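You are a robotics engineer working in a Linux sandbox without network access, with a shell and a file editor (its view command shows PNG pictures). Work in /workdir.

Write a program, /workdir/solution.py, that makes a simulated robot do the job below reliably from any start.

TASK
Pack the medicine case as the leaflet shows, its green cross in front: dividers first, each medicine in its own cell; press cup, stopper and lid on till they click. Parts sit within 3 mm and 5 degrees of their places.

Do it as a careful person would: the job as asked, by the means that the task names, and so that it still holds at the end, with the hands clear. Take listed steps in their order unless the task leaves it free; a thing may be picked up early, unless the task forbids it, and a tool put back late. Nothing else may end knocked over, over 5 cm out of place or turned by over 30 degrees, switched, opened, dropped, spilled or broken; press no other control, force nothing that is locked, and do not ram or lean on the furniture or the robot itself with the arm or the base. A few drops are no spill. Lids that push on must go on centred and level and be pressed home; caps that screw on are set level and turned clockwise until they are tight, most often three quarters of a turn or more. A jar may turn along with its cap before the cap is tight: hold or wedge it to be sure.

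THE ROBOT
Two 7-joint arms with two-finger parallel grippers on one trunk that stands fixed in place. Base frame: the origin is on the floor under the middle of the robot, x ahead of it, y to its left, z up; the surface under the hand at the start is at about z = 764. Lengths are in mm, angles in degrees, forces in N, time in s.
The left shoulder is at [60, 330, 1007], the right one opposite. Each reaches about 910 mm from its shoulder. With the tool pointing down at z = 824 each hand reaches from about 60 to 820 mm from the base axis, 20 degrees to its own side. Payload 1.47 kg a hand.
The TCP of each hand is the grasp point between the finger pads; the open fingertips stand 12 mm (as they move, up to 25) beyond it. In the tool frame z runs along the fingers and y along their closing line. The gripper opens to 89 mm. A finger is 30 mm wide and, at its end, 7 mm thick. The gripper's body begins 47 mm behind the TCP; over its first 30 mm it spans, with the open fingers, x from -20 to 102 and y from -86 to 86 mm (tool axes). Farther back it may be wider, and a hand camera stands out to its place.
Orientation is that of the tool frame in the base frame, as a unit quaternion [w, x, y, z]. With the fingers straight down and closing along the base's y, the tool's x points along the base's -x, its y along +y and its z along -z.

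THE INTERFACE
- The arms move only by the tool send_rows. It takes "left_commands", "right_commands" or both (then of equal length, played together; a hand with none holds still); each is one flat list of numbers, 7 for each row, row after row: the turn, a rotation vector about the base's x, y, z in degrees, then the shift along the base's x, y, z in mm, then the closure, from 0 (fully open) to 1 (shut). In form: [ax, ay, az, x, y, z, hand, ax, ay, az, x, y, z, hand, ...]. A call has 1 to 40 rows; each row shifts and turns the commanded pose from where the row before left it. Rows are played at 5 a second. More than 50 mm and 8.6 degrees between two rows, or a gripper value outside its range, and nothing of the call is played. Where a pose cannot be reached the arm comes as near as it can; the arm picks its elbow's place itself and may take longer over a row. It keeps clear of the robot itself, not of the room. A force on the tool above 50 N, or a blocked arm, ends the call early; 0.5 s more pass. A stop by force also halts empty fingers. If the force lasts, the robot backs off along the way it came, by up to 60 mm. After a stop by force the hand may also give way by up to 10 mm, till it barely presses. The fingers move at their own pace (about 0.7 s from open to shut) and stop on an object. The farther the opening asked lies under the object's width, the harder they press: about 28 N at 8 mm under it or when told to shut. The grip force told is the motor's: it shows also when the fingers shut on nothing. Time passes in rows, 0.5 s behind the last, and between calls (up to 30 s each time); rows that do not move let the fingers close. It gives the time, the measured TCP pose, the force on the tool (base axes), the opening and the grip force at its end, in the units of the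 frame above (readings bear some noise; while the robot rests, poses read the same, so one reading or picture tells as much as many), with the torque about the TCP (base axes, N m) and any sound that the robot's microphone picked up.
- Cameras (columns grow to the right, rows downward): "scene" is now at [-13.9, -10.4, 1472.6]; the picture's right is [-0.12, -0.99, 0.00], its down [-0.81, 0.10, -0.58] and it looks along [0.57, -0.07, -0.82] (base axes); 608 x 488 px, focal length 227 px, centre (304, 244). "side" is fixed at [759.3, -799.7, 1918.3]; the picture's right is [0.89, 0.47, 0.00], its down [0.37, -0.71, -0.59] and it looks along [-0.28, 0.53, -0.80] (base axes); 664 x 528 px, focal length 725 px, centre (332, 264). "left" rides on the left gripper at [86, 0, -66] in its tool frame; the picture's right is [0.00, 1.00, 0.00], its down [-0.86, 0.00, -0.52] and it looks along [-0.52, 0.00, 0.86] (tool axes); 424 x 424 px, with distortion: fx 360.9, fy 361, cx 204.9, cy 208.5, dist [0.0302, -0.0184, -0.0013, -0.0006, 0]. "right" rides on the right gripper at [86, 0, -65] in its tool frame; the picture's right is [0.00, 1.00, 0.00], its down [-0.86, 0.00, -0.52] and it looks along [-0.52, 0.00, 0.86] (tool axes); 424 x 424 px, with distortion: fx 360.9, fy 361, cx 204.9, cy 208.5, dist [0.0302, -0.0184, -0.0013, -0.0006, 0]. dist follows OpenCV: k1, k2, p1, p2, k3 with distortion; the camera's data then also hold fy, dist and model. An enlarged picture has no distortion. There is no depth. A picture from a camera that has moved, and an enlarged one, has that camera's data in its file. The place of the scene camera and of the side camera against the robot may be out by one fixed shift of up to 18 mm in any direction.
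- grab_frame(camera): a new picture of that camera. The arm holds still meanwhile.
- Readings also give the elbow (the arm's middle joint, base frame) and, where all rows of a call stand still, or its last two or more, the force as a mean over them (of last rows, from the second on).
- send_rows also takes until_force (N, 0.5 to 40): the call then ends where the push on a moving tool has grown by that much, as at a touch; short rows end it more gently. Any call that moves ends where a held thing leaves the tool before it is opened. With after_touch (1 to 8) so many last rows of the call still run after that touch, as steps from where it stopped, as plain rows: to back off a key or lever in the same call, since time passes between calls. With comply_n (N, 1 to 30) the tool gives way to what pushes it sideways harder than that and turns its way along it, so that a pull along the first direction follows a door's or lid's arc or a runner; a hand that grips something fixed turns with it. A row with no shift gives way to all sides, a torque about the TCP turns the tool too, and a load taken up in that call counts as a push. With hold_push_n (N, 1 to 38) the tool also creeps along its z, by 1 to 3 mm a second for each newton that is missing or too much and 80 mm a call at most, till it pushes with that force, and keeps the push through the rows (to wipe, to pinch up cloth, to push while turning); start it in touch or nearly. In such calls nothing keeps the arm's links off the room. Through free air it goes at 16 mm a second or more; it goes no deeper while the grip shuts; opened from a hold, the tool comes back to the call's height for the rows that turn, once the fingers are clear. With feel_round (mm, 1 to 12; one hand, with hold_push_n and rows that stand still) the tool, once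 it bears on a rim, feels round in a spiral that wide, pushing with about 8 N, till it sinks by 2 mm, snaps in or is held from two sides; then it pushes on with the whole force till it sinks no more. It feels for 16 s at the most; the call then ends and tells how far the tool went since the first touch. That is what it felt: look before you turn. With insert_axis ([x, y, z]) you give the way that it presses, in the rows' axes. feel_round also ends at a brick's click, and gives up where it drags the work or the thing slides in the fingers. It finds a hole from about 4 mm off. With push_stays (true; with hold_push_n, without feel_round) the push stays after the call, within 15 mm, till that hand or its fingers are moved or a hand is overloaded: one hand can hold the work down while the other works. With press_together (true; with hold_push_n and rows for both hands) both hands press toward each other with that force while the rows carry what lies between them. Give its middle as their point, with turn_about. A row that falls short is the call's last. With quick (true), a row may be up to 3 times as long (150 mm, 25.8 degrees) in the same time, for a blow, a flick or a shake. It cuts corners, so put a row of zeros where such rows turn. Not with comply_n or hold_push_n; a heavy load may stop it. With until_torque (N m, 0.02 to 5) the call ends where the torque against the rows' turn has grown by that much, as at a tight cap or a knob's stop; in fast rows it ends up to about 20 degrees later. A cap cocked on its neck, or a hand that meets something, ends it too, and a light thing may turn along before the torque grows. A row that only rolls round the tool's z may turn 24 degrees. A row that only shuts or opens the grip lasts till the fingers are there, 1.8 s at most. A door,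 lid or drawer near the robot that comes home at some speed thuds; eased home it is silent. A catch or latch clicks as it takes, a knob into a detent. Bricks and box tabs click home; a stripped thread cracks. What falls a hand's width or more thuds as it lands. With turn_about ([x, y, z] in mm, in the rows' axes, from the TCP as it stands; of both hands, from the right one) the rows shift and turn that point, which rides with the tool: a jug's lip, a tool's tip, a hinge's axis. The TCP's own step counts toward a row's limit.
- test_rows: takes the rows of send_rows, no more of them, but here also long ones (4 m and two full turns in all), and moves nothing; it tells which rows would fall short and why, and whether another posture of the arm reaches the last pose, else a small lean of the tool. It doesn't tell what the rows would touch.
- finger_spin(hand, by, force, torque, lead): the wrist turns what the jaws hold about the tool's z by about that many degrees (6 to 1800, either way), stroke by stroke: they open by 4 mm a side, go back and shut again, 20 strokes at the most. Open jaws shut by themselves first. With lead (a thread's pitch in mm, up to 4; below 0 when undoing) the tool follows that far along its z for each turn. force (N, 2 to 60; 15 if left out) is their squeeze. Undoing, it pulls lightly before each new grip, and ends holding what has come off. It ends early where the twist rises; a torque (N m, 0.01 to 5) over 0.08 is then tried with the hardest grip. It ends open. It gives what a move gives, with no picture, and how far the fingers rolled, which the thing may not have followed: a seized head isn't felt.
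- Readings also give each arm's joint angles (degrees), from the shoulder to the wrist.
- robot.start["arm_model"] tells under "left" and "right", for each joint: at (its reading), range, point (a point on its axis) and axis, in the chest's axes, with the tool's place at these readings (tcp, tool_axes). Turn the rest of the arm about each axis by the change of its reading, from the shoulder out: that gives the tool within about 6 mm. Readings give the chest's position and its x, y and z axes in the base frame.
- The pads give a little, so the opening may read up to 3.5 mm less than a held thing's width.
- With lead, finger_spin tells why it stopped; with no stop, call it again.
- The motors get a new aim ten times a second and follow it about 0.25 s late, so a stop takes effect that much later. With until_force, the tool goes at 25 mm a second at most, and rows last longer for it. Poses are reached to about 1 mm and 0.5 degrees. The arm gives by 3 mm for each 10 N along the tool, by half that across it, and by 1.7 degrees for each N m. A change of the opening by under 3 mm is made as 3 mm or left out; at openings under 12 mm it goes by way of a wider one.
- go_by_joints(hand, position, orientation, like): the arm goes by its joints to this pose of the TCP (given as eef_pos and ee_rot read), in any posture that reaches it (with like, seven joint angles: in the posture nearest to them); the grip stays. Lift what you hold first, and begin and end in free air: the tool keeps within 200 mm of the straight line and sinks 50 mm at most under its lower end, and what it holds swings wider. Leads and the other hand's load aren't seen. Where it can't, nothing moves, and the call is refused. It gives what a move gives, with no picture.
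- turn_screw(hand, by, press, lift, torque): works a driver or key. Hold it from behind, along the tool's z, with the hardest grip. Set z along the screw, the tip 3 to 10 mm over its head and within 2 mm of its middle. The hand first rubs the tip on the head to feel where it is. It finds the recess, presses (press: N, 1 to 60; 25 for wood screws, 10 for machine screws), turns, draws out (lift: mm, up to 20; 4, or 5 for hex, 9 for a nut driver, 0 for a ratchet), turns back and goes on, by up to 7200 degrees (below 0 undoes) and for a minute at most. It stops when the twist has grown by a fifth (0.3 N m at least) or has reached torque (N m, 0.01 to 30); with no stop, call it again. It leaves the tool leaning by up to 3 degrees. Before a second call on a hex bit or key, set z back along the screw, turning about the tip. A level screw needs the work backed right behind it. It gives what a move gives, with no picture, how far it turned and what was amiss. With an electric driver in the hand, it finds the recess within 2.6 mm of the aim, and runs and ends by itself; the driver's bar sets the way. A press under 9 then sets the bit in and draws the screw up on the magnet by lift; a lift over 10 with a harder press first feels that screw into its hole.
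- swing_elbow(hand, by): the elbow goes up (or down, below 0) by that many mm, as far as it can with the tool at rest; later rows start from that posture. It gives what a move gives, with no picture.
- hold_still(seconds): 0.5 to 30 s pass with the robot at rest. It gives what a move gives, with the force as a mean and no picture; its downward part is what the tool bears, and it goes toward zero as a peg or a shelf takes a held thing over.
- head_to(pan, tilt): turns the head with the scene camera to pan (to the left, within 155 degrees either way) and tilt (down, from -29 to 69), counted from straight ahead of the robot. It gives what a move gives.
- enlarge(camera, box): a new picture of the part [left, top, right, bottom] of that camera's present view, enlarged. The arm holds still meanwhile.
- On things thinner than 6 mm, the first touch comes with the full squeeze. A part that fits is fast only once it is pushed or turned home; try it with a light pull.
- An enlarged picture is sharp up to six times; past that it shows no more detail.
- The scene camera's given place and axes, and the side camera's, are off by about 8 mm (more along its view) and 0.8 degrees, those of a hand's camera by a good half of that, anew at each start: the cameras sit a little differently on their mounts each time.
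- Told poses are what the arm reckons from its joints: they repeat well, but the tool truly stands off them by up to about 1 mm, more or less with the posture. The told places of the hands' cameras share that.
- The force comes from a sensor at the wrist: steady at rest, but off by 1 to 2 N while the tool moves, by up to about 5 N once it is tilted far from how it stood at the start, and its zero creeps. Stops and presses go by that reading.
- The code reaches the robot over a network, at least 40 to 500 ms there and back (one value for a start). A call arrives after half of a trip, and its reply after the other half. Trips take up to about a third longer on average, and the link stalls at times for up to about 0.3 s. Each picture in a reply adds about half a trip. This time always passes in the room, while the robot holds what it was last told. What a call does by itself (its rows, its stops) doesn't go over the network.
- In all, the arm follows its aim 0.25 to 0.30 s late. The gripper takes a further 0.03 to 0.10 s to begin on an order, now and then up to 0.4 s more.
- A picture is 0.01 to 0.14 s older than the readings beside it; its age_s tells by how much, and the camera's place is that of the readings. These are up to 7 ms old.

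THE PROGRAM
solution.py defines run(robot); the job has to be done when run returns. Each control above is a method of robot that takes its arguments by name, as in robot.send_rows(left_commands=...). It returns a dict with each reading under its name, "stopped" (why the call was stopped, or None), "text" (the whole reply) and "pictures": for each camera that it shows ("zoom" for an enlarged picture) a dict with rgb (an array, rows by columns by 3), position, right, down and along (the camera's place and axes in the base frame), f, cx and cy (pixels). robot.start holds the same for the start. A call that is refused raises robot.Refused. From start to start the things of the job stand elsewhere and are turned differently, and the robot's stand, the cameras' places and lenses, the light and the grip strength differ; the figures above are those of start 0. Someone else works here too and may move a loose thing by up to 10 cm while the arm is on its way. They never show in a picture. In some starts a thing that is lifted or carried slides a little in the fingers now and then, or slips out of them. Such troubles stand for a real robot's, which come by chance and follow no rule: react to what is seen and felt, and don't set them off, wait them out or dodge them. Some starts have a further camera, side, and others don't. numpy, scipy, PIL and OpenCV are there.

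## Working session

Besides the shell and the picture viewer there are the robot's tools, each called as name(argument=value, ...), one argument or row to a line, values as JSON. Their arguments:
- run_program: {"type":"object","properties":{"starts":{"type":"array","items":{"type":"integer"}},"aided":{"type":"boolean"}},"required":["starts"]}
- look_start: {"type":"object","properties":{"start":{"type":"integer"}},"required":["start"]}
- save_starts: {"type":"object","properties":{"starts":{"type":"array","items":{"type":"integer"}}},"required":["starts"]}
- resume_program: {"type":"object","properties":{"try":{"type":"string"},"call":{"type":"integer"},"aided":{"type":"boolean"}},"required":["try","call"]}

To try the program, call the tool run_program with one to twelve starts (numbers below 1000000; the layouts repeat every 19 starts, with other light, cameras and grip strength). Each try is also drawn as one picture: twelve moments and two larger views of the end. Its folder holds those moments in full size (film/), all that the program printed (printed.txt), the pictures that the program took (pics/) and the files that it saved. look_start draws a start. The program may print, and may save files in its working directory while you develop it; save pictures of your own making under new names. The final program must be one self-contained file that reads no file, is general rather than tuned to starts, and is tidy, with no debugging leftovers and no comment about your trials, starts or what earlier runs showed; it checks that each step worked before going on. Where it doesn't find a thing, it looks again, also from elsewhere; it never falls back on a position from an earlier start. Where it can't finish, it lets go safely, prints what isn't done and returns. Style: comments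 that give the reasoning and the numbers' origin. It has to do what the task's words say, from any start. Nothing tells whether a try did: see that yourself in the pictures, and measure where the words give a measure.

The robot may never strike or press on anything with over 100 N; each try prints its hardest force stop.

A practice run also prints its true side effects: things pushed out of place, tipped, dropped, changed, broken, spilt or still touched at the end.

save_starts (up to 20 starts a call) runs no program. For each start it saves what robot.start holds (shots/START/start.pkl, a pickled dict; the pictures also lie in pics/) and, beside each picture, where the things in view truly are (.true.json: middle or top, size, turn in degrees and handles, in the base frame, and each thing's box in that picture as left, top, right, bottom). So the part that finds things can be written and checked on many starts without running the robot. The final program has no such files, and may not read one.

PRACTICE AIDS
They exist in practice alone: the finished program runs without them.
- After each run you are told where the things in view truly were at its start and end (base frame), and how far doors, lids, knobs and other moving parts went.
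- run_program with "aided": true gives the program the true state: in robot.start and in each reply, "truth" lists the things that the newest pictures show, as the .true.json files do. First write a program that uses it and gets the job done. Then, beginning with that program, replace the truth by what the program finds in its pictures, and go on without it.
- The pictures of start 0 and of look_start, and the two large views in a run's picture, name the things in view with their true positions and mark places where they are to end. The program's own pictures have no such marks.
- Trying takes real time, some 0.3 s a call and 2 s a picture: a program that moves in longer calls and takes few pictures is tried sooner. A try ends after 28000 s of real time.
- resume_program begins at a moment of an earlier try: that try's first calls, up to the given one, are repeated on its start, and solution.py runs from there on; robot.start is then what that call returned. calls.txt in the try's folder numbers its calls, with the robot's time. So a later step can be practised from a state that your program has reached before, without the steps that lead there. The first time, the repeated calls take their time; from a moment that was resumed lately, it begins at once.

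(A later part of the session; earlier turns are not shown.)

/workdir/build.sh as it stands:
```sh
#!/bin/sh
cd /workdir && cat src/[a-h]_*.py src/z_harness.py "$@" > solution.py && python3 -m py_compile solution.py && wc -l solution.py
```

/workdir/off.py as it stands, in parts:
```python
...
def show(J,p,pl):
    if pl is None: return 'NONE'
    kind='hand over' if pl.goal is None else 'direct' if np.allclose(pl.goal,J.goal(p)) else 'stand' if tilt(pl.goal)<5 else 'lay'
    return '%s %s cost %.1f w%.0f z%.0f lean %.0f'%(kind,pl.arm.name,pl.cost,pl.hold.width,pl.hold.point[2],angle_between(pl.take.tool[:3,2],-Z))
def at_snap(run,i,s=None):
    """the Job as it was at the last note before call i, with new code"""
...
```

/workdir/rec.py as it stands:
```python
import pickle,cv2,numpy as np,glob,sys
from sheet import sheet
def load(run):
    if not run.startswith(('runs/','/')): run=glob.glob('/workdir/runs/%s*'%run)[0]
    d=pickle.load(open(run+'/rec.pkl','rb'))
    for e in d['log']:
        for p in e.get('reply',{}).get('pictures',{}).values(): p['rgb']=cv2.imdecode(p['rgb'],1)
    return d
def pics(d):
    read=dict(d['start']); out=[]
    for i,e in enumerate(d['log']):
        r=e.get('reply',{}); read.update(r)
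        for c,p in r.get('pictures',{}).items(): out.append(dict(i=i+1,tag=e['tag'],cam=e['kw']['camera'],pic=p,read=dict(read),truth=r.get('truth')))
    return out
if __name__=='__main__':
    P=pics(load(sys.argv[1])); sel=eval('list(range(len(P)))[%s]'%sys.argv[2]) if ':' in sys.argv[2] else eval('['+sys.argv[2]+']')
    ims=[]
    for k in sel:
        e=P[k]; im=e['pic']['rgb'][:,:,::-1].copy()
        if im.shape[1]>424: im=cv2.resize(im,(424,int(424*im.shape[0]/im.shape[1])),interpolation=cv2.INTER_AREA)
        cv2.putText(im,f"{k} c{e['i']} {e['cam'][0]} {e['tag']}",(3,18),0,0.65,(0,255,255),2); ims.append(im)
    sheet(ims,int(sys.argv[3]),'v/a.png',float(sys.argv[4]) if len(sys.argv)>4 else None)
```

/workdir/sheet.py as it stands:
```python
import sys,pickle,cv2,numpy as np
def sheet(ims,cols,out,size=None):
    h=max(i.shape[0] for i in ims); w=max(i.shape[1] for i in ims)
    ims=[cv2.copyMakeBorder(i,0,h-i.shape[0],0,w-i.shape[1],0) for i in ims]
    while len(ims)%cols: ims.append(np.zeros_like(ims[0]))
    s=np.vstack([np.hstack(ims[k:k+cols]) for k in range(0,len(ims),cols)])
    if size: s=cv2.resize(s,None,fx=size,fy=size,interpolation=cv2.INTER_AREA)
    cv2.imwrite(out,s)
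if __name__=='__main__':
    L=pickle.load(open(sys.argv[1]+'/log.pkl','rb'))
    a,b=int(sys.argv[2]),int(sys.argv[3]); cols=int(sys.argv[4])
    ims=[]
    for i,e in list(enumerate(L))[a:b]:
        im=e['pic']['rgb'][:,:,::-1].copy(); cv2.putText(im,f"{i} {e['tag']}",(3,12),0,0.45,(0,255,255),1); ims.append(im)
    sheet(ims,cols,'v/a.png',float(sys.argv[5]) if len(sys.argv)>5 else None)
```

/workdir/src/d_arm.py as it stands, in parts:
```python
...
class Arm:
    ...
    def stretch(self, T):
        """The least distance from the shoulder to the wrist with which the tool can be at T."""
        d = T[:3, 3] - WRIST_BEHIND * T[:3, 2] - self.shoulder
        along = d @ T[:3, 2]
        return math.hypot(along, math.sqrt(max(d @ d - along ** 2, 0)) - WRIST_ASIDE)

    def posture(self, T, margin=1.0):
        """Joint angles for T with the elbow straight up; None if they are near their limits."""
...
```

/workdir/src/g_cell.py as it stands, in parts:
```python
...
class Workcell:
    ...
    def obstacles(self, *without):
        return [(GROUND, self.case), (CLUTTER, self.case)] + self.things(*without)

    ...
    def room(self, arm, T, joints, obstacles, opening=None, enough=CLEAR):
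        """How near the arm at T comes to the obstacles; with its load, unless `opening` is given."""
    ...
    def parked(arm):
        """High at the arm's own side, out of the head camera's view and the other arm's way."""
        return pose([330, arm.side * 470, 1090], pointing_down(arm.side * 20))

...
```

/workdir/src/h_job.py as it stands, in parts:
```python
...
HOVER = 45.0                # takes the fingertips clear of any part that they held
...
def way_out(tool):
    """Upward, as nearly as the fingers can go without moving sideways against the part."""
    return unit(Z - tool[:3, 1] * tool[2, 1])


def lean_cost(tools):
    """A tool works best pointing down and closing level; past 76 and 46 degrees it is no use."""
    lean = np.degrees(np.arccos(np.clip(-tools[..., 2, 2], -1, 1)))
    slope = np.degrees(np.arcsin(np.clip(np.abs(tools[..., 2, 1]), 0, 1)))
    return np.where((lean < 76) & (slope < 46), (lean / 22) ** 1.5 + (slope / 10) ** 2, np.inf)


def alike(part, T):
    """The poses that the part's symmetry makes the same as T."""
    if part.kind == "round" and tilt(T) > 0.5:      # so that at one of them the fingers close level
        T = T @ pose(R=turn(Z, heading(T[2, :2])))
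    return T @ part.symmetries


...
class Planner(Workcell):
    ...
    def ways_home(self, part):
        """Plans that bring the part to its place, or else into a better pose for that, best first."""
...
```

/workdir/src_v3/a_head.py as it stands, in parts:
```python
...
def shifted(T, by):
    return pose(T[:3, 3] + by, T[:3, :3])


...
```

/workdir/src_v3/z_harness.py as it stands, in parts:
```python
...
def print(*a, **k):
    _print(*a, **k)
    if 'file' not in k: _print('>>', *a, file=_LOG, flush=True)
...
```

```bash
cd /workdir && sed -n 301,600p src/h_job.py; cat src/z_harness.py src/z_chaos.py; cat off.py
```

```text
        """
        unloaded, left, touch = arm.force, np.inf, 4
        while True:
            arm.move(*[shifted(tool, Z * z) for z in range(5, -6, -1) if z < left], step=2.5, touch=touch)
            before, left, touch = left, arm.pose[2, 3] - tool[2, 3], 7
            self.note("down", arm.held, left, arm.force - unloaded, difference(arm.pose, tool))
            if left < enough or before - left < 0.7:
                return left
            aside = arm.pose[:3, 3] - tool[:3, 3] + np.clip(0.25 * (arm.force - unloaded), -1, 1)
            tool = shifted(tool, aside * [1, 1, 0])

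    def put(self, arm, goal, for_good):
        """Carries the held part over the goal, lines it up by sight, and sets it down by feel."""
        part = arm.held
        put = self.stance(arm, part, goal, arm.hold, inverse(arm.in_hand), self.obstacles(), lift=100)
        if put is None:
            raise Trouble(f"the {part.name} can't be set down the way it is held")
        turned, entry = (inverse(goal) @ put.at, part.entry + 4) if for_good else (None, 8)
        high = next((z for z in range(30, 100, 10) if clearance(
            apply(shifted(put.at, Z * z), part.shape.surface), self.obstacles(), 20) >= 20), 100)
        self.travel(arm, shifted(put.tool, Z * high))
        part.tried.append(put.tool)
        zoom = self.watch(arm, put.at)
        tool = self.line_up(arm, zoom, put, turned)
        joints = arm.posture(tool, margin=0.3)
        if joints is None or self.room(arm, tool, joints, self.obstacles(), put.opening) < 0.3:
            raise Trouble(f"the {part.name} has slid too far in the fingers")
        if arm.bumps(shifted(tool, Z * high), shifted(tool, Z * entry)):
            arm.move(shifted(tool, Z * high), step=15)
            raise Trouble(f"the {part.name} met something on its way down")
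        sounds, is_divider = len(self.link.sounds), part.kind == "divider"
        for dither in (0 * X, X, -X, Y, -Y):
            tool = shifted(self.line_up(arm, zoom, put, turned), 0.7 * dither)
            arm.move(shifted(tool, Z * entry))
            unloaded = arm.force[2]
            # A stop within 5 mm is the floor or the seat. A divider that is well into its slots
            # finds the rest of the way once it is let go.
            if self.slide_down(arm, tool, 2.5 if is_divider else 5) < (22 if is_divider else 5):
                break
            arm.move(shifted(arm.aim, Z * (tool[2, 3] + entry - arm.aim[2, 3])), step=10)
        else:
            arm.move(shifted(tool, Z * high), step=15)
            raise Trouble(f"the {part.name} does not go in")
        if part.clicks and for_good:    # under a harder push it would slide between the pads
            most = 0.9 * arm.reading("gripper_force")
            part.clicked = self.press(arm, unloaded, most, tool[2, 3] - 3, sounds)
        part.pose = tool @ arm.in_hand
        self.let_go(arm, put.opening)
        if for_good:
            self.open_wide(arm)
            self.inspect([self.joined(part)], self.both_views(arm, zoom))

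    def let_go(self, arm, opening):
        arm.held.last_seen = apply(arm.held.pose, arm.held.shape.middle)
        arm.held = None
        arm.open_to(opening)
        arm.move(shifted(arm.aim, way_out(arm.aim) * HOVER), step=10)

    # ---- pressing home

    def press(self, arm, unloaded, most, lowest, sounds):
        """Pushes down harder and harder, up to `most` N or down to `lowest`; True once it clicks.

        Under the push the arm gives by 0.3 to 1 mm a newton, and not only upward: left alone it
        would drag the part sideways. So each step allows for what the arm gave at the last.
        """
        at, push = arm.aim, 0.0
        for _ in range(14):
            if len(self.link.sounds) > sounds or push > most - 1 or at[2, 3] < lowest:
                break
            given = difference(arm.pose, arm.aim)
            if push < 3:
                aim = shifted(arm.aim, -Z * 2.5)
            else:
                aim = nudged(at, -given * min(2 * push, push + 8, most) / push)
            arm.move(aim, aim, step=2)
            at, push = pose([*at[:2, 3], arm.pose[2, 3]], at[:3, :3]), arm.force[2] - unloaded
            self.note("press", None, round(push, 1), round(at[2, 3] - lowest - 4, 1), difference(arm.pose, at), arm.force[:2], self.link.sounds[sounds:])
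        arm.move(at, step=3)
        return any("thud" not in sound for sound in self.link.sounds[sounds:])

    def poke(self, part, points, rise):
        """Brings shut fingertips `rise` over the first of the points; there has to be room for them
        at each. Returns the arm and its pose with the tips at that point."""
        for arm in self.arms_by_distance(points[0]):
            turns = [pointing_down(yaw) for yaw in range(0, 360, 45)]
            for R in sorted(turns, key=lambda R: np.linalg.norm(turn_vector(R @ arm.aim[:3, :3].T))):
                tools = [pose(point + Z * fingertip(0), R) for point in points]
                postures = [arm.posture(T, margin=0.6) for T in tools + [shifted(tools[0], Z * rise)]]
                if all(joints is not None for joints in postures) and all(
                        self.room(arm, T, joints, self.obstacles(part), 1) > 2
                        for T, joints in zip(tools, postures)):
                    self.travel(arm, shifted(tools[0], Z * rise))
                    arm.open_to(0)
                    return arm, tools[0]
        raise Trouble(f"the fingertips can't get at the {part.name}")

    def press_with_fingertips(self, part):
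        arm, tool = self.poke(part, [apply(part.pose, Z * part.shape.points[:, 2].max())], 25)
        unloaded, sounds = arm.force[2], len(self.link.sounds)
        if arm.move(shifted(tool, Z * -10), step=2, touch=4):
            part.clicked = self.press(arm, unloaded, HARDEST_PUSH, tool[2, 3] - 8, sounds)
        part.pressed = True
        arm.move(shifted(tool, Z * 25), step=10)
        self.joined(part)

    # ---- checking

    def is_home(self, part, slack=0.0):
        """Whether the part is at its place, or no more than `slack` above it."""
        goal = self.goal(part)
        off = apply(part.pose, part.shape.middle) - apply(goal, part.shape.middle)
        self.note("off", part, off, turn_between(part, part.pose, goal))
        # What sits in slots or has clicked on is held true, and only has to be at the right one.
        # The rest is judged less strictly with each try, as each brings the risk of a slip.
        near = 4.5 if part.kind == "divider" or part.clicks else min(NEAR_ENOUGH + 0.1 * len(part.tried), 2.7)
        return (np.linalg.norm(off[:2]) < near and -4 < off[2] < 2.8 + slack
                and turn_between(part, part.pose, goal) < STRAIGHT_ENOUGH + slack)

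    @staticmethod
    def joined(part):
        """The part, or once it has clicked onto a bottle, that bottle with it."""
        if part.clicked and part.base:
            part.base.join(part)
            return part.base
        return part

    def settle(self, part):
        """Notes whether the part, as just measured, is packed."""
        part.packed = self.is_home(part) and (part.clicked or not part.clicks)

    def inspect(self, parts, views):
        """Checks parts that should be at their places; what isn't surely so gets a closer look."""
        self.follow_case(views)
        for part in parts:
            seen = best_fit(part, [part.pose], views, self.things(part))
            self.note("inspect", part, seen)
            part.packed = False
            if convincing(seen):
                part.pose = seen.pose
                self.settle(part)

    # ---- trouble

    def set_aside(self, arm):
        """Sets the held part down by feel, as it is held: on a free spot if there is a way to one."""
        part = arm.held
        R = (arm.aim @ arm.in_hand)[:3, :3]
        for spot in self.free_spots(part, arm.aim[:3, 3])[:8]:
            above = resting(part, R, spot + Z * 40) @ inverse(arm.in_hand)
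            joints = arm.posture(above)
            if joints is not None and self.room(arm, above, joints, self.obstacles()) >= CLEAR:
                with contextlib.suppress(Trouble):
                    self.travel(arm, above)
                    break
        lowest = apply(arm.aim @ arm.in_hand, part.shape.points)[:, 2].min()
        arm.move(shifted(arm.aim, Z * (self.table - 6 - lowest)), step=3, touch=4)
        part.pose = arm.pose @ arm.in_hand
        self.let_go(arm, arm.hold.width + 12)

    def recover(self):
        """Frees the hands after trouble. What has slipped out is looked for under the hand."""
        for arm in self.arms:
            if arm.held and arm.grips(arm.hold):
                with contextlib.suppress(Trouble):
                    self.set_aside(arm)
            if arm.held:
                part, arm.held = arm.held, None
                part.hunches = [T for T in (part.pose, self.goal(part))
                                if np.linalg.norm((T - arm.pose)[:2, 3]) < 100]
                part.pose, part.last_seen = None, apply(arm.pose @ arm.in_hand, part.shape.middle)
                part.fell, self.reviewed = True, False
                arm.open_to(arm.hold.width + 12)
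                with contextlib.suppress(Trouble):
                    arm.move(shifted(arm.aim, Z * HOVER), step=15)

    def drag(self, part):
        """Draws a fallen divider out into the open, with the fingertips on its face."""
        points, others = apply(part.pose, part.shape.surface), self.things(part)
        middle, rise = points.mean(0), np.ptp(points[:, 2]) / 2
        touching = min(clearance(points + Z, others, 3), 1) - 2
        for spot in self.free_spots(part, middle)[:25]:
            shifts = np.linspace(0, (spot - middle) * [1, 1, 0], 15)
            if all(clearance(points + Z + shift, others, 3) > touching for shift in shifts):
                with contextlib.suppress(Trouble):
                    arm, tool = self.poke(part, middle + Z * max(rise, 5) + shifts[::2], 45)
                    break
        else:
            raise Trouble(f"there is no way to take the {part.name}")
        part.pose, part.last_seen = None, middle + shifts[-1]
        if arm.move(shifted(tool, Z * (-2 * rise - 10)), step=3, touch=3):
            arm.move(shifted(arm.aim, shifts[-1]), step=5, hold_push_n=4.0)
            arm.aim = arm.pose
        arm.move(shifted(arm.aim, Z * 70), step=15)

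    def make_room(self, part):
        """Gets the nearest part away from one that the fingers can't get at."""
        def gap(other):
            return clearance(apply(other.pose, other.shape.surface), [part.thing], 60)

        near = [p for p in self.parts if p is not part and p.pose is not None and gap(p) < 60]
        if part.kind == "divider":
            for other in near:      # the short ones are alike, so another of them may go first
                if other.shape is part.shape and not other.packed and tilt(other.pose) < 10:
                    return self.advance(other)
            if not in_case(self.case, part.last_seen):
                return self.drag(part)
        for other in sorted((p for p in near if p.kind != "divider"), key=gap)[:3]:
            self.locate(other)
            spots = [pose(spot) for spot in self.free_spots(other, other.last_seen)
                     if np.linalg.norm(spot - part.last_seen) > 150]
            for plan in self.plans(other, other.pose, spots[:14], self.arms_by_distance(other.last_seen)):
                self.take(other, plan)
                return self.put(plan.arm, plan.goal, for_good=False)
        raise Trouble(f"there is no way to take the {part.name}")

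    # ---- the steps

    def advance(self, part):
        """Measures the part and does the next thing that it needs."""
        self.find_strays()
        self.locate(part)
        self.settle(part)
        if part.packed:
            return
        if part.clicks and not part.pressed and self.is_home(part, slack=5):
            return self.press_with_fingertips(part)
        part.clicked = part.pressed = False
        plan = next(self.ways_home(part), None)
        if plan is None:
            return self.make_room(part)
        goal = self.goal(part)
        for_good = plan.goal is None or np.allclose(plan.goal, goal)
        self.note("plan", part, plan.arm.name, round(plan.cost, 1), plan.hold.width, for_good, plan.goal is None,
                  round(angle_between(plan.take.tool[:3, 2], -Z)))
        self.take(part, plan)
        if plan.goal is None:
            self.put(self.hand_over(plan.arm), goal, for_good)
        else:
            self.put(plan.arm, plan.goal, for_good)

    def review(self):
        """Later work may have shifted the medicines, and the lid will hide them: checks them all."""
        medicines = [p for p in self.parts if p.kind != "divider" and not p.clicks]
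        lid = self.parts[-1]
        if lid.fell:
            self.locate(lid)
        if not lid.fell or clearance(apply(lid.pose, LID.surface), [(CASE, self.case)], 9) > 5:
            views = self.look_round(apply(self.case, CASE.points + Z * 30), 340, 3, (), zoom=1.25)
            self.inspect(medicines, views)
        self.reviewed = True

    def pack(self):
        """Works on the first part that isn't packed, round after round, until none is left."""
        self.get_ready()
        self.take_stock([self.look_down_on(apply(self.case, [*spot, 0])) for spot in SURVEY])
        part, rounds = None, 0
        for _ in range(ROUNDS_IN_ALL):
            waiting = [p for p in self.parts if not p.packed]
            if not waiting:
                return
            # A part that has had to make room for another goes back in after that one.
            if part is not waiting[0] and (part not in waiting or part.kind == "lid"):
                part, rounds = waiting[0], 0
            rounds += 1
            if rounds > ROUNDS_A_PART:
                break
            try:
                if part.kind == "lid" and not self.reviewed:
                    self.review()
                else:
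                    self.advance(part)
            except Trouble as trouble:
                print(f"{part.name}: {trouble}")
                self.recover()
        raise Trouble(f"the {part.name} could not be packed")

    def stand_clear(self):
        self.recover()
        for arm in self.arms:
            with contextlib.suppress(Trouble):
                self.park(arm)


def run(robot):
    job = Job(robot)
    try:
        job.pack()
        print("The case is packed and shut.")
    except Trouble as trouble:
        print(f"Stopped: {trouble}. Not done:", ", ".join(p.name for p in job.parts if not p.packed))
    if job.case is not None:
        job.stand_clear()


# ---- development harness: records every call for offline replay
import pickle as _pickle, time as _time, traceback as _tb
np.set_printoptions(precision=1, suppress=True, linewidth=200)
_run = run
_LIMIT = [2100]
_LOG = open('log.txt', 'w')
class _Rec:
    def __init__(s, robot):
        s.r = robot; s.Refused = robot.Refused; s.start = robot.start; s.log = []; s.tag = ''; s.snaps = []; s.now = 0
    def __getattr__(s, name):
        def f(**kw):
            t0 = _time.time()
            if s.log and s.now > _LIMIT[0]: raise RuntimeError('time limit')
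            try: rep = getattr(s.r, name)(**kw)
            except s.Refused as e:
                s.log.append(dict(call=name, kw=kw, refused=str(e), tag=s.tag)); print('  [c%d refused] %s' % (len(s.log), str(e)[:150]), file=_LOG); raise
            s.now = rep.get('t', s.now)
            keep = dict(rep); keep.pop('text', None)
            keep['pictures'] = {c: dict(p, rgb=cv2.imencode('.png', p['rgb'], [cv2.IMWRITE_PNG_COMPRESSION, 1])[1]) for c, p in rep.get('pictures', {}).items()}
            s.log.append(dict(call=name, kw=kw, reply=keep, tag=s.tag, wall=_time.time() - t0))
            if rep.get('stopped') and 'as much as' not in rep['stopped']: print('  [c%d stopped] %s' % (len(s.log), rep['stopped'][:90]), file=_LOG)
            if rep.get('heard'): print('  [c%d heard] %s' % (len(s.log), rep['heard']), file=_LOG)
            return rep
        return f
def _fmt(x):
    if isinstance(x, Sighting): return 'at %s tilt %.1f e%.2f c%.2f s%.1f' % (x.pose[:3, 3], tilt(x.pose), x.edges, x.colour, x.seen)
    if isinstance(x, float): return '%.1f' % x
    return str(x)
def _note(self, what, part, *more):
    rec = self.link.robot; rec.tag = what + ' ' + (part.name if part else '')
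    print('c%d t%.0f %s %s' % (len(rec.log), self.link.readings['t'], rec.tag, ' '.join(map(_fmt, more))), file=_LOG, flush=True)
    rec.snaps.append(dict(i=len(rec.log), tag=rec.tag, case=self.case, front=self.front, furniture=[([q.points for q in s.solids], T) for s, T in self.furniture], more={p.name: (p.sure, list(p.hunches), list(p.tried), p.fell, p.pressed) for p in self.parts},
        parts={p.name: (p.pose, p.packed, p.clicked, p.last_seen, list(p.ruled_out)) for p in self.parts},
        arms=[(a.camera.seat, a.camera.offset, a.camera.white, a.aim, a.asked, a.held and a.held.name, a.hold and tuple(a.hold), a.in_hand) for a in self.arms]))
Workcell.note = _note
_print = print
def print(*a, **k):
    _print(*a, **k)
    if 'file' not in k: _print('>>', *a, file=_LOG, flush=True)
def run(robot):
    rec = _Rec(robot); t0 = _time.time()
    try: _run(rec)
    except Exception: print(_tb.format_exc()[-900:])
    finally:
        _pickle.dump(dict(start=rec.start, log=rec.log, snaps=rec.snaps), open('rec.pkl', 'wb'))
        print('wall %.0f s, cpu %.0f s, %d calls, %d pictures' % (_time.time() - t0, _time.process_time(), len(rec.log), sum(len(e.get('reply', {}).get('pictures', {})) for e in rec.log)))
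        _LOG.close()

# ---- development: drops things on purpose, to practise the recovery
import random as _random
_CHAOS = dict(rate=0.0, only=None)
_jobs = []
_init = Workcell.__init__
def _new_init(self, robot): _init(self, robot); _jobs.append(self)
Workcell.__init__ = _new_init
_rng = _random.Random()
_take = Job.take
def _new_take(self, part, plan):
    _take(self, part, plan)
    if not hasattr(self, 'dropped'): self.dropped = collections.Counter(); _rng.seed(str(self.link.robot.start['left_eef_pos']) + str(_CHAOS.get('seed')))
    self.doom = None
    rate = _CHAOS.get(part.kind, _CHAOS['rate'])
    if _rng.random() < rate and self.dropped[part] < 1 and sum(self.dropped.values()) < _CHAOS.get('most', 3):
        self.doom = _rng.choice([0, _rng.random(), _rng.random(), _rng.random()]); self.dropped[part] += 1
Job.take = _new_take
_travel = Workcell.travel
def _new_travel(self, arm, goal, alone=True):
    u = getattr(self, 'doom', None)
    if arm.held and u is not None:
        self.doom = None
        if u > 0:
            p = arm.aim[:3, 3] + (goal[:3, 3] - arm.aim[:3, 3]) * min(1, u * 1.15); R = turn(difference(goal, arm.aim)[3:], min(1, u * 1.15)) @ arm.aim[:3, :3]
            for z in range(0, 120, 15):
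                T = pose(p + Z * z, R); j = arm.posture(T, margin=0)
                if j is not None and self.room(arm, T, j, self.obstacles()) >= 15:
                    _travel(self, arm, T, alone); break
        asked = arm.asked; arm.asked = arm.hold.width + 8
        try: arm.move(arm.aim, arm.aim, arm.aim)
        except Trouble: pass
        arm.open_to(asked)
        self.note('CHAOS', arm.held, u, apply(inverse(self.case), arm.pose[:3, 3]))
        raise Trouble('dropped on purpose')
    return _travel(self, arm, goal, alone)
Workcell.travel = _new_travel
# offline: a Job without a robot
exec(open('/workdir/dv.py').read())
import json
class NoRobot:
    Refused=KeyError
def blank(k):
    r=NoRobot(); r.start=pickle.load(open(f'/workdir/shots/{k}/start.pkl','rb')); J=Job(r); J.front=np.eye(4)
    T={}; shorts={}
    for f in glob.glob(f'/workdir/shots/{k}/**/*.true.json',recursive=True):
        j=json.load(open(f)); j=j['things'] if isinstance(j,dict) and 'things' in j else j
        for t in j:
            T[t['name']]=t
    K=np.array(T['long divider']['centre'])-[105,290,17]; J.case=pose(K); J.T=T
    J.furniture=[(LEAFLET,pose(K+[360,0,-8]))]
    for p in J.parts:
        if 'short' in p.name: p.pose=pose(K+[-60+45*(int(p.name[-1])-1),210,0])
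        elif p.name=='lid': p.pose=pose(K+[155,0,0])
        elif TN[p.name] in T:
            t=T[TN[p.name]]; R=turn(Z,t['yaw']+90)
            if t.get('tilt',0)>60: R=turn(Z,t['yaw'])@turn(Y,90)
            p.pose=pose(np.array(t['centre'])-R@p.shape.middle,R)
        if p.pose is not None: p.last_seen=apply(p.pose,p.shape.middle)
    for a in J.arms:
        a.aim=J.parked(a); J.link.readings[a.name+'_joint angles']=a.posture(a.aim)
    return J
def fill(J,name):
    for p in J.parts:
        if p.name==name: return p
        p.pose=J.goal(p); p.packed=True
def show(J,p,pl):
    if pl is None: return 'NONE'
    kind='hand over' if pl.goal is None else 'direct' if np.allclose(pl.goal,J.goal(p)) else 'stand' if tilt(pl.goal)<5 else 'lay'
    return '%s %s cost %.1f w%.0f z%.0f lean %.0f'%(kind,pl.arm.name,pl.cost,pl.hold.width,pl.hold.point[2],angle_between(pl.take.tool[:3,2],-Z))
def at_snap(run,i,s=None):
    """the Job as it was at the last note before call i, with new code"""
    d=load(run) if isinstance(run,str) else run; r=NoRobot(); r.start=d['start']; J=Job(r); s=s or [s for s in d['snaps'] if s['i']<=i][-1]
    J.case,J.front=s['case'],s['front']; J.furniture=[(LEAFLET if k==0 else Shape(*map(Solid,pts)),T) for k,(pts,T) in enumerate(s['furniture']) if k==0 or isinstance(pts,list)]
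    P={p.name:p for p in J.parts}
    for n in ('stopper','cup'):
        if s['parts'][n][1]: P[n].base.join(P[n])
    for n,v in s['parts'].items(): P[n].pose,P[n].packed,P[n].clicked,P[n].last_seen,P[n].ruled_out=v
    for n,v in s.get('more',{}).items(): P[n].sure,P[n].hunches,P[n].tried,P[n].fell,P[n].pressed=v
    if 'more' not in s:
        K=[q for q in d['snaps'] if q['tag'].startswith('stock')][0]['case']
        J.furniture+=[(rack(14.5,140),K@pose([105,290,0]))]+[(rack(22.5,80),K@pose([x,210,0])) for x in (-60,-15,30)]
    for a,v in zip(J.arms,s['arms']):
        a.camera.seat,a.camera.offset,a.camera.white,a.aim,a.asked,h,hold,a.in_hand=v; a.held=P.get(h); a.hold=hold and Hold(*hold)
    for e in d['log'][:i]: J.link.readings.update(e.get('reply',{}))
    J.P=P; J.d=d; J.pics=[e for e in pics(d) if e['cam']!='scene']; return J
def view_of(J,e):
    g=[]
    for a in J.arms:
        n=a.name; w,x,y,z=e['read'][n+'_ee_rot']; g.append((gripper(round(e['read'][n+'_gripper_width']))[n!=e['cam']],a.camera.offset@pose(e['read'][n+'_eef_pos'],Rotation.from_quat([x,y,z,w]).as_matrix())))
    return View(e['pic'],J.arms[e['cam']=='right'].camera,g)
def last_views(J,i,n=2): return [view_of(J,e) for e in [e for e in J.pics if e['i']<=i][-n:]]

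def true_of(J,part,i,near=None,n=2):
    E=[e for e in J.pics if e['i']<=i][-n:]
    C=[t for e in E for t in e['truth'] or [] if t['name']==TN.get(part.name,'short divider')]
    return min(C,key=lambda t:np.linalg.norm(np.array(t['centre'])-near)) if C and near is not None else (C[-1] if C else None)
```

```bash
cd /workdir && cat t20.py t41.py t41b.py t46.py; cat dv.py; grep -n "long divider" runs/017_start60/log.txt | head -30
```

```text
exec(open('off.py').read())
for k in range(19):
    J=blank(k); out=[]
    for p in J.parts:
        if p.pose is None: out.append(p.name+' ?'); p.pose=J.goal(p); continue
        t0=time.time(); pl=next(J.ways_home(p),None); dt=time.time()-t0
        if pl is None or pl.cost>5 or dt>3 or not np.allclose(pl.goal,J.goal(p)): out.append('%s: %s %.0fs'%(p.name,show(J,p,pl),dt))
        p.pose=J.goal(p); p.packed=True
    print(k,' | '.join(out),flush=True)
# re-runs every measurement of some runs with the present code
exec(open('off.py').read())
np.set_printoptions(precision=1,suppress=True,linewidth=200)
out=[]
for run in sorted(glob.glob('runs/%s*'%sys.argv[1]))[int(sys.argv[2])::2]:
    d=load(run); count=collections.Counter()
    for s in d['snaps']:
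        if not s['tag'].startswith('measure'): continue
        name=s['tag'][8:]; count[name]+=1
        if count[name]>3: continue
        J=at_snap(d,s['i'],s); p=J.P[name]; V=last_views(J,s['i'],2); prior=p.pose
        if 'more' not in s: p.fell=count[name]>1 and any(e.get('reply',{}).get('stopped') and 'left the tool' in e['reply']['stopped'] for e in d['log'][:s['i']])
        p.sure=0; J.look_round=lambda *a,**k:V; J.take_stock=lambda *a,**k:None; notes=[]; J.note=lambda *a:notes.append(a)
        t0=time.time(); ok=J.measure(p); best=notes[0][2]
        t=true_of(J,p,s['i'],apply(best.pose,p.shape.middle))
        T=p.pose if ok else best.pose
        err=None if t is None else apply(T,p.shape.middle)-t['centre']
        out.append(dict(run=run[-2:],i=s['i'],name=name,ok=ok,e=best.edges,c=best.colour,err=err,tilt=tilt(T),tt=t and t['tilt'],sure=p.sure,dt=time.time()-t0,fell=p.fell,joined=len(p.holds)==1 and p.kind=='round'))
pickle.dump(out,open('t41_%s.pkl'%sys.argv[2],'wb'))
import pickle,numpy as np
np.set_printoptions(precision=1,suppress=True,linewidth=200)
O=pickle.load(open('t41_0.pkl','rb'))+pickle.load(open('t41_1.pkl','rb'))
print(len(O),'max time %.0f'%max(o['dt'] for o in O))
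good=lambda o:o['err'] is not None and np.abs(o['err'][:2]).max()<2.6 and abs(o['err'][2])<(3.5 if not o['joined'] else 8) and abs(o['tilt']-o['tt'])<6
for o in O:
    if not(o['ok'] and good(o)): print(o['run'],o['i'],o['name'],o['ok'],'e%.2f c%.2f'%(o['e'],o['c']),o['err'],'tilt %.0f'%o['tilt'],o['tt'],'sure %.2f'%o['sure'],'fell'*o['fell'])
for n in sorted({o['name'] for o in O}):
    G=[o for o in O if o['name']==n and o['ok'] and good(o)]
    if G: print('%-16s n=%2d e min %.2f c min %.2f sure'%(n,len(G),min(o['e'] for o in G),min(o['c'] for o in G)),np.round(np.percentile([o['sure'] for o in G],[0,25,50]),2).tolist(),'sd',np.std([o['err'] for o in G],axis=0))
exec(open('off.py').read())
np.set_printoptions(precision=1,suppress=True,linewidth=200)
J=at_snap(sys.argv[1],int(sys.argv[2])); arm=J.arms[int(sys.argv[3])]
for e in J.d['log'][:int(sys.argv[2])]: J.link.readings.update(e.get('reply',{}))
for a in J.arms: a.aim=a.pose; a.asked=a.opening
ob=J.obstacles(); j=arm.posture(arm.aim,margin=0); print('posture',j,'true',arm.reading('joint angles'))
j=arm.reading('joint angles') if j is None else j
print('room',J.room(arm,arm.aim,j,ob,enough=60),J.room(arm,arm.aim,j,[J.other(arm).body()],enough=60), arm.opening)
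goal=J.parked(arm)
for arm in J.arms:
    obstacles=J.obstacles()+[J.other(arm).body()]; goal=J.parked(arm); print(arm.name,arm.aim[:3,3],arm.reading('joint angles'))
    for keys in J.routes(arm,goal):
        P=[arm.posture(T,margin=0) for T in keys]
        if P[0] is None: P[0]=arm.reading('joint angles')
        if any(p is None for p in P): print('no posture'); continue
        way=sum([arm.way(*l) for l in zip(P,P[1:],keys[1:])],[])
        print('  ',round(J.room(arm,keys[0],P[0],obstacles)),[round(J.room(arm,T,j,obstacles)) for T,j in way][:14], [round(J.room(arm,T,j,obstacles[-1:])) for T,j in way][:6])
# offline vision helpers: calibrated views of a recorded run
import os
for f in ['a_head','b_shapes','c_vision','d_arm','e_parts','f_find','g_cell','h_job']: exec(open(f'/workdir/src/{f}.py').read())
exec(open('/workdir/vt.py').read())
TN={'plasters':'plaster carton','tablet tube':'tablet tube','gauze':'gauze roll','syrup':'cough syrup bottle','stopper':'tube stopper','cup':'dosing cup','balm':'balm jar','lotion':'lotion bottle','saline':'saline carton','eye drops':'eye drop bottle','lid':'case lid','long divider':'long divider'}
FING=Shape(box(31,(44,57),(-30,12)),box(31,(-57,-44),(-30,12)))
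def prepared(run):
    d=load(run); Tt=truths(d); P=pics(d); K=pose(Tt['K']); cams={c:Camera(c) for c in ('left','right','scene')}
    for e in P:
        g=[]
        if e['cam']!='scene':
            w,x,y,z=e['read'][e['cam']+'_ee_rot']; g=[(FING,pose(e['read'][e['cam']+'_eef_pos'],Rotation.from_quat([x,y,z,w]).as_matrix()))]
        e['view']=View(e['pic'],cams[e['cam']],g)
    cal=pickle.load(open(run+'/cal.pkl','rb'))
    for c in cal: cams[c].seat=cal[c][0]; cams[c].white=(np.exp(np.median(cal[c][2],axis=0))-14).astype(np.float32); cams[c].K=cal[c][1]
    return d,Tt,P,cams
14:c59 t93 stock long divider at [688.1 400.2 774.2] tilt 6.7 e0.72 c0.61 s1.4
27:c66 t129 measure long divider at [684.  399.6 772.1] tilt 0.0 e0.73 c0.49 s1.7 True
28:c66 t129 off long divider [105.  289.9  -3.8] 0.1
29:c66 t129 plan long divider left 1.1 3 True False 0
30:c70 t137 hover long divider at [684.3 400.6 772.4] tilt 0.0 e0.81 c0.37 s0.5
31:c73 t143 closed long divider False 2.9 25.3 [ 0.7 -0.4 -0.7  0.   0.   0.2]
33:>> long divider: the left arm stopped: stopped in row 4 (left hand): the held thing left the tool; the commanded pose is now the measured one
34:c79 t150 stock long divider at [703.6 400.1 771.1] tilt 84.6 e0.83 c0.78 s1.0
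35:c92 t167 measure long divider at [703.6 399.8 773.8] tilt 90.2 e0.77 c0.84 s3.9 True
36:c92 t167 off long divider [141.5 290.1 -19.1] 90.1
37:>> long divider: there is no way to take the long divider
38:c99 t200 measure long divider at [703.6 399.7 773.9] tilt 90.7 e0.76 c0.81 s1.9 True
39:c99 t200 off long divider [141.5 290.  -19.2] 90.6
40:>> long divider: there is no way to take the long divider
41:c105 t220 measure long divider at [703.6 399.8 773.9] tilt 90.1 e0.72 c0.82 s1.9 True
42:c105 t220 off long divider [141.5 290.1 -19. ] 90.0
43:>> long divider: there is no way to take the long divider
44:c111 t240 measure long divider at [703.9 399.8 773.7] tilt 90.5 e0.76 c0.84 s1.9 True
45:c111 t240 off long divider [141.8 290.1 -19.4] 90.4
46:>> long divider: there is no way to take the long divider
47:c116 t259 measure long divider at [703.8 399.7 772.8] tilt 88.2 e0.79 c0.82 s2.0 True
48:c116 t259 off long divider [141.8 290.  -19.6] 88.2
49:>> long divider: there is no way to take the long divider
50:c121 t277 measure long divider at [703.9 400.1 772.6] tilt 88.0 e0.80 c0.82 s2.0 True
51:c121 t277 off long divider [141.8 290.4 -19.7] 87.9
52:>> long divider: there is no way to take the long divider
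53:c126 t296 measure long divider at [703.8 399.9 772.8] tilt 88.2 e0.80 c0.82 s2.0 True
54:c126 t296 off long divider [141.7 290.2 -19.6] 88.1
55:>> long divider: there is no way to take the long divider
56:c131 t316 measure long divider at [703.8 399.7 773.1] tilt 88.3 e0.80 c0.82 s2.0 True
```

```bash
cd /workdir && export OMP_NUM_THREADS=1 && (timeout 500 python3 t20.py > /tmp/t20.out 2>&1; tail -60 /tmp/t20.out)
```

```text
0 tablet tube: lay right cost 10.0 w36 z49 lean 15 14s | lotion: stand right cost 14.0 w40 z41 lean 20 5s
1 
2 
3 cup: direct right cost 5.2 w30 z14 lean 20 1s
4 
5 lotion: stand right cost 8.6 w40 z41 lean 30 3s
6 lotion: stand right cost 11.4 w40 z41 lean 30 3s
7 
8 
9 syrup: stand right cost 8.8 w40 z40 lean 40 3s
10 eye drops: stand right cost 10.0 w35 z34 lean 30 2s
11 
12 cup: direct right cost 15.4 w30 z18 lean 60 4s
13 
14 eye drops: stand right cost 10.3 w35 z34 lean 20 6s
15 stopper: direct right cost 5.0 w36 z18 lean 20 1s | cup: direct right cost 7.1 w30 z18 lean 30 1s | lid: direct left cost 5.3 w79 z78 lean 20 0s
16 cup: direct right cost 6.1 w30 z14 lean 20 1s | lotion: stand right cost 8.3 w40 z41 lean 20 1s | lid: direct left cost 6.2 w79 z78 lean 30 0s
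17 lotion: stand right cost 9.4 w40 z41 lean 40 4s
18 
```

```bash
cd /workdir && export OMP_NUM_THREADS=1 && cat > t56.py <<'EOF'
exec(open('off.py').read())
np.set_printoptions(precision=1,suppress=True,linewidth=200)
J=at_snap('runs/017_start60',92); p=J.P['long divider']
print(J.case[:3,3]); print(p.pose); print([ (T[:3,3]) for s,T in J.furniture])
for a in J.arms: a.aim=J.parked(a); J.link.readings[a.name+'_joint angles']=a.posture(a.aim)
t0=time.time(); pl=next(J.ways_home(p),None); print(show(J,p,pl),time.time()-t0)
ob=J.obstacles(p)
for arm in J.arms:
  for hold,grip in p.grips:
    if hold.bite>0: continue
    for at in alike(p,p.pose):
        tool=at@grip
        if lean_cost(tool)==np.inf: continue
        j=arm.posture(tool); above=shifted(tool,way_out(tool)*HOVER); ja=arm.posture(above)
        print(arm.name,hold.point,tool[:3,3],'stretch %.0f %.0f'%(arm.stretch(tool),arm.stretch(above)),j is not None,ja is not None, j is not None and [round(J.room(arm,tool,j,ob,w,6),1) for w in (34,39,43,52)])
EOF
python3 t56.py; python3 rec.py 2>&1 | head -20
```

```text
[579.  109.7 771.9]
[[ -0.   -0.    1.  703.6]
 [  0.    1.    0.  399.8]
 [ -1.    0.   -0.  773.8]
 [  0.    0.    0.    1. ]]
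[array([934.9,  93.1, 762.5]), array([684.9, 400.2, 771.9]), array([519.6, 320.1, 771.9]), array([564.7, 320.2, 771.9]), array([609.5, 319.7, 771.9])]
hand over left cost 6.0 w34 z17 lean 0 0.296550989151001
left [  0 -88  17] [720.7 311.7 799.6] stretch 587 592 True True [np.float64(2.9), np.float64(2.9), np.float64(2.9), np.float64(2.9)]
left [  0 -88  17] [720.7 311.7 799.6] stretch 587 592 True True [np.float64(2.9), np.float64(2.9), np.float64(2.9), np.float64(2.9)]
left [ 0 88 17] [720.7 487.7 799.8] stretch 605 610 True True [np.float64(2.1), np.float64(2.1), np.float64(2.1), np.float64(2.0)]
left [ 0 88 17] [720.7 487.7 799.8] stretch 605 610 True True [np.float64(2.1), np.float64(2.1), np.float64(2.1), np.float64(2.0)]
right [  0 -88  17] [720.7 311.7 799.6] stretch 846 850 False False False
right [  0 -88  17] [720.7 311.7 799.6] stretch 846 850 False False False
right [ 0 88 17] [720.7 487.7 799.8] stretch 976 979 False False False
right [ 0 88 17] [720.7 487.7 799.8] stretch 976 979 False False False
Traceback (most recent call last):
  File "/workdir/rec.py", line 16, in <module>
    P=pics(load(sys.argv[1])); sel=eval('list(range(len(P)))[%s]'%sys.argv[2]) if ':' in sys.argv[2] else eval('['+sys.argv[2]+']')
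                ~~~~~~~~^^^
IndexError: list index out of range
```

```bash
cd /workdir && export OMP_NUM_THREADS=1 && tail -qn1 runs/017_*/printed.txt | head -12; grep -h wall runs/017_*/log.txt; (timeout 560 python3 t41.py 017 0 >/tmp/a0 2>&1 & timeout 560 python3 t41.py 017 1 >/tmp/a1 2>&1; wait); cat /tmp/a0 /tmp/a1; python3 t41b.py
```

```text
wall 2272 s, cpu 191 s, 722 calls, 243 pictures
wall 1089 s, cpu 287 s, 169 calls, 55 pictures
wall 2956 s, cpu 253 s, 876 calls, 302 pictures
wall 2458 s, cpu 189 s, 713 calls, 191 pictures
wall 1846 s, cpu 134 s, 538 calls, 163 pictures
wall 2511 s, cpu 197 s, 628 calls, 192 pictures
wall 1060 s, cpu 73 s, 347 calls, 79 pictures
wall 2735 s, cpu 190 s, 713 calls, 207 pictures
wall 1531 s, cpu 98 s, 434 calls, 129 pictures
wall 2606 s, cpu 181 s, 708 calls, 189 pictures
wall 2279 s, cpu 163 s, 685 calls, 187 pictures
wall 2486 s, cpu 240 s, 657 calls, 188 pictures
>> wall 2272 s, cpu 191 s, 722 calls, 243 pictures
>> wall 1089 s, cpu 287 s, 169 calls, 55 pictures
>> wall 2956 s, cpu 253 s, 876 calls, 302 pictures
>> wall 2458 s, cpu 189 s, 713 calls, 191 pictures
>> wall 1846 s, cpu 134 s, 538 calls, 163 pictures
>> wall 2511 s, cpu 197 s, 628 calls, 192 pictures
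>> wall 1060 s, cpu 73 s, 347 calls, 79 pictures
>> wall 2735 s, cpu 190 s, 713 calls, 207 pictures
>> wall 1531 s, cpu 98 s, 434 calls, 129 pictures
>> wall 2606 s, cpu 181 s, 708 calls, 189 pictures
>> wall 2279 s, cpu 163 s, 685 calls, 187 pictures
>> wall 2486 s, cpu 240 s, 657 calls, 188 pictures
194 max time 16
58 110 short divider 1 True e0.70 c0.63 [ 0.3 -3.9  3.8] tilt 1 0 sure 0.01 
58 203 plasters True e0.51 c0.81 [-0.7  0.3  0.1] tilt 179 0 sure 0.01 
58 337 stopper False e0.32 c0.47 [79.  27.6 -5.6] tilt 0 29 sure 0.00 
58 359 stopper False e0.32 c0.36 [125.9 -62.    9.2] tilt 95 29 sure 0.00 
62 105 short divider 1 True e0.54 c0.57 [ 1.1 -2.2  1.3] tilt 177 0 sure 0.02 
62 253 gauze False e0.39 c0.79 [-0.6 -1.9  0.1] tilt 0 0 sure 0.00 
62 262 gauze False e0.30 c0.10 [-95.6 193.6 -21.8] tilt 88 0 sure 0.00 
62 360 stopper False e0.20 c0.15 [-413.2  165.5    4.4] tilt 85 33 sure 0.00 
62 386 stopper False e0.14 c0.00 [-367.9  533.9    0.5] tilt 91 33 sure 0.00 
67 244 gauze False e0.21 c0.29 [197.  665.9 -12. ] tilt 63 0 sure 0.00 
74 206 plasters False e0.36 c0.59 [-10.7   1.    8.9] tilt 21 13 sure 0.00 
74 558 saline True e0.65 c0.84 [0.3 0.9 0.4] tilt 180 0 sure 0.11 
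63 104 short divider 1 True e0.61 c0.49 [-0.5 -1.   3.5] tilt 178 0 sure 0.08 
66 129 short divider 2 True e0.54 c0.49 [  0.5 -12.9  -0.3] tilt 0 0 sure 0.08 
66 136 short divider 2 True e0.67 c0.74 [1.2 0.1 2.6] tilt 6 0 sure 0.07 
69 215 plasters False e0.25 c0.19 [179.8 773.6  -1. ] tilt 0 0 sure 0.00 
69 223 plasters False e0.21 c0.61 [ 34.7 653.5 -22.5] tilt 102 0 sure 0.00 
69 235 plasters False e0.20 c0.56 [259.6 657.6 -23.6] tilt 96 0 sure 0.00 
76 398 gauze False e0.15 c0.27 [209.7 761.7  -6. ] tilt 0 0 sure 0.00 
76 423 gauze False e0.25 c0.13 [344.4 757.9 -12.3] tilt 99 0 sure 0.00 
76 449 gauze False e0.21 c0.22 [-84.  278.4 -21.3] tilt 81 0 sure 0.00 
balm             n= 6 e min 0.48 c min 0.75 sure [0.42, 0.53, 0.59] sd [0.8 0.7 0.2]
cup              n=13 e min 0.68 c min 0.71 sure [0.14, 0.16, 0.19] sd [0.9 0.5 0.3]
eye drops        n= 6 e min 0.60 c min 0.75 sure [0.79, 0.84, 0.86] sd [0.6 0.6 0.2]
gauze            n=10 e min 0.48 c min 0.62 sure [0.09, 0.3, 0.44] sd [0.6 0.5 0.3]
lid              n=14 e min 0.53 c min 0.76 sure [2.05, 2.28, 2.43] sd [0.9 0.7 0.6]
long divider     n=19 e min 0.59 c min 0.42 sure [0.01, 0.15, 0.17] sd [0.8 0.6 0.6]
lotion           n= 9 e min 0.56 c min 0.69 sure [0.76, 0.84, 0.95] sd [0.8 0.6 0.3]
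plasters         n=10 e min 0.47 c min 0.65 sure [0.26, 0.94, 1.23] sd [0.6 0.6 0.5]
saline           n= 6 e min 0.58 c min 0.72 sure [1.17, 1.59, 1.86] sd [0.9 0.4 0.2]
short divider 1  n=14 e min 0.54 c min 0.42 sure [0.06, 0.08, 0.09] sd [0.8 0.6 0.5]
short divider 2  n=11 e min 0.59 c min 0.47 sure [0.07, 0.1, 0.12] sd [0.7 0.6 0.5]
short divider 3  n=11 e min 0.56 c min 0.59 sure [0.09, 0.11, 0.12] sd [0.7 0.7 0.5]
stopper          n=13 e min 0.60 c min 0.68 sure [0.36, 0.45, 0.54] sd [0.7 0.8 0.7]
syrup            n=17 e min 0.51 c min 0.57 sure [0.62, 0.78, 0.84] sd [0.7 0.9 0.9]
tablet tube      n=14 e min 0.53 c min 0.57 sure [0.58, 1.14, 1.45] sd [0.6 0.7 1.9]
```

```bash
cd /workdir && export OMP_NUM_THREADS=1 && grep -n "short divider 1" runs/017_start58/log.txt | head -8; grep -n "short divider 2" runs/017_start66/log.txt | head -12;  grep -n "short divider 1" runs/017_start6[23]/log.txt | head -8; grep -n "plasters" runs/017_start74/log.txt | head -8; cat t42.py; cat t54.py
```

```text
15:c57 t94 stock short divider 1 at [465.9 119.6 768.9] tilt 0.0 e0.56 c0.36 s2.0
36:c93 t179 measure short divider 1 at [458.  115.2 788. ] tilt 33.9 e0.66 c0.46 s2.0 True
38:c93 t179 off short divider 1 [-15.8 262.9  10.1] 90.0
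39:c93 t179 plan short divider 1 left 9.0 3 True False 29
40:c95 t194 hover short divider 1 at [457.9 116.9 787.8] tilt 33.9 e0.59 c0.38 s0.7
41:c98 t199 closed short divider 1 False 0.0 22.7 [-0.2  0.8  0.5 -0.  -0.1 -0.1]
42:>> short divider 1: the fingers did not get hold of the short divider 1
43:c110 t217 measure short divider 1 at [466.6 117.7 786.5] tilt 17.0 e0.74 c0.53 s1.9 True
16:c60 t112 stock short divider 2 at [464.7 168.1 773. ] tilt 1.9 e0.70 c0.35 s1.6
32:c76 t174 stock short divider 2 at [402.1 130.  772.2] tilt 0.0 e0.87 c0.41 s0.2
53:c129 t275 measure short divider 2 at [411.7 154.  772.2] tilt 9.7 e0.57 c0.46 s2.0 True
54:c129 t275 off short divider 2 [-63.4 196.3  -3.9] 90.3
55:c129 t275 plan short divider 2 left 1.5 3 True False 10
56:c132 t292 hover short divider 2 at [412.  158.7 771.9] tilt 9.7 e0.43 c0.47 s1.0
57:>> short divider 2: the short divider 2 is not where it was
58:c136 t301 measure short divider 2 at [421.3 166.4 771.6] tilt 6.1 e0.65 c0.69 s2.0 True
59:c136 t301 off short divider 2 [-58.4 209.4  -4.3] 89.4
60:c136 t301 plan short divider 2 left 1.2 3 True False 6
61:c138 t319 hover short divider 2 at [420.9 172.8 771.5] tilt 6.1 e0.60 c0.74 s0.9
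62:>> short divider 2: the short divider 2 is not where it was
runs/017_start62/log.txt:15:c58 t105 stock short divider 1 at [455.6 121.7 768.8] tilt 7.8 e0.60 c0.53 s2.0
runs/017_start62/log.txt:37:c94 t201 measure short divider 1 at [445.9 123.6 776.5] tilt 25.8 e0.61 c0.39 s1.5 True
runs/017_start62/log.txt:39:c94 t201 off short divider 1 [ 24.2 264.8  -0.3] 92.8
runs/017_start62/log.txt:40:c94 t201 plan short divider 1 left 11.2 3 True False 26
runs/017_start62/log.txt:41:c96 t218 hover short divider 1 at [446.9 129.1 776.5] tilt 25.8 e0.72 c0.43 s0.6
runs/017_start62/log.txt:42:>> short divider 1: the short divider 1 is not where it was
runs/017_start62/log.txt:43:c105 t232 measure short divider 1 at [460.8 113.4 794.6] tilt 21.0 e0.61 c0.54 s2.0 True
runs/017_start62/log.txt:44:c105 t232 off short divider 1 [ 30.7 260.6  18.3] 91.4
19:c58 t90 stock plasters at [348.8 -46.8 796.5] tilt 94.3 e0.36 c0.52 s1.0
73:c206 t361 measure plasters at [400.8 -88.2 767.6] tilt 0.0 e0.25 c0.54 s4.0 False
74:c206 t361 stock plasters at [410.  -88.1 769.6] tilt 12.5 e0.57 c0.64 s4.0
76:c210 t371 measure plasters at [410.6 -88.4 769.3] tilt 12.9 e0.63 c0.68 s2.0 True
77:c210 t371 off plasters [-154.   -73.2   -6.8] 40.5
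78:c210 t371 plan plasters right 1.6 31 True False 8
79:c212 t375 hover plasters at [409.6 -89.5 767.7] tilt 12.9 e0.75 c0.81 s1.0
80:c215 t381 closed plasters False 30.4 10.8 [-0.6 -0.9  0.1  0.  -0.2 -0.2]
exec(open('off.py').read())
ims=[]
for run,tag,k in eval(sys.argv[1]):
    d=load(run); s=[s for s in d['snaps'] if s['tag']=='measure '+tag][k]
    J=at_snap(d,s['i'],s); p=J.P[tag]; V=last_views(J,s['i'],2); p.fell=p.fell or (k>0 and 'more' not in s)
    J.look_round=lambda *a,**k:V; J.take_stock=lambda *a,**k:None; notes=[]; J.note=lambda *a:notes.append(a)
    ok=J.measure(p); best=notes[0][2]; T=p.pose if ok else best.pose; t=true_of(J,p,s['i'],apply(T,p.shape.middle))
    print(run,s['i'],ok,best[1:],apply(T,p.shape.middle),tilt(T),t and (t['centre'],t['tilt'],t['yaw']),p.sure)
    for v in V:
        im=draw(v,p.shape,T,others=J.things(p),k=2); c=(v.project(apply(T,p.shape.middle))*2).astype(int); h=int(min(2.4*p.shape.radius*v.pixels_per_mm(T[:3,3])+20,v.size[0]-1)); c=np.clip(c,h,2*v.size-h)
        ims.append(cv2.resize(im[c[1]-h:c[1]+h,c[0]-h:c[0]+h],(370,370),interpolation=cv2.INTER_AREA))
sheet(ims,4,'v/a.png')
exec(open('off.py').read())
np.set_printoptions(precision=1,suppress=True,linewidth=200)
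ims=[]
for run,tag,k in eval(sys.argv[1]):
    d=load(run); s=[s for s in d['snaps'] if s['tag']=='measure '+tag][k]
    J=at_snap(d,s['i'],s); p=J.P[tag]; V=last_views(J,s['i'],2); near=apply(p.pose,p.shape.middle); t=true_of(J,p,s['i'],near); O=J.things(p)
    print(run,t['centre'],t['tilt'],t['yaw'])
    G=guesses(p,near,V,O,J.case,True); S=[]
    for sc,T in [(0,p.pose)]+G[:14]:
        f=judge(p,fit(p.shape,T,V,free(3,3,9,9*(tilt(T)>10)),O)[0],V,O); S.append(f); print('  %.2f tilt %.0f'%(sc,tilt(T)),apply(f.pose,p.shape.middle),'%.0f %.0f'%(tilt(f.pose),heading(f.pose[:3,2])),'e%.2f c%.2f'%f[1:3])
    T=max(S,key=merit).pose
    for v in V:
        im=draw(v,p.shape,T,others=O,k=3); c=(v.project(apply(T,p.shape.middle))*3).astype(int); h=int(min(3.6*p.shape.radius*v.pixels_per_mm(T[:3,3])+20,v.size[0]-1)); c=np.clip(c,h,3*v.size-h)
        ims.append(cv2.resize(im[c[1]-h:c[1]+h,c[0]-h:c[0]+h],(330,330),interpolation=cv2.INTER_AREA))
sheet(ims,4,'v/a.png')
```

```bash
cd /workdir && ./build.sh && du -sh runs && df -h /workdir | tail -1
```

```text
2218 solution.py
2.8G	runs
/dev/vda        252G  4.3G   77G   6% /
```

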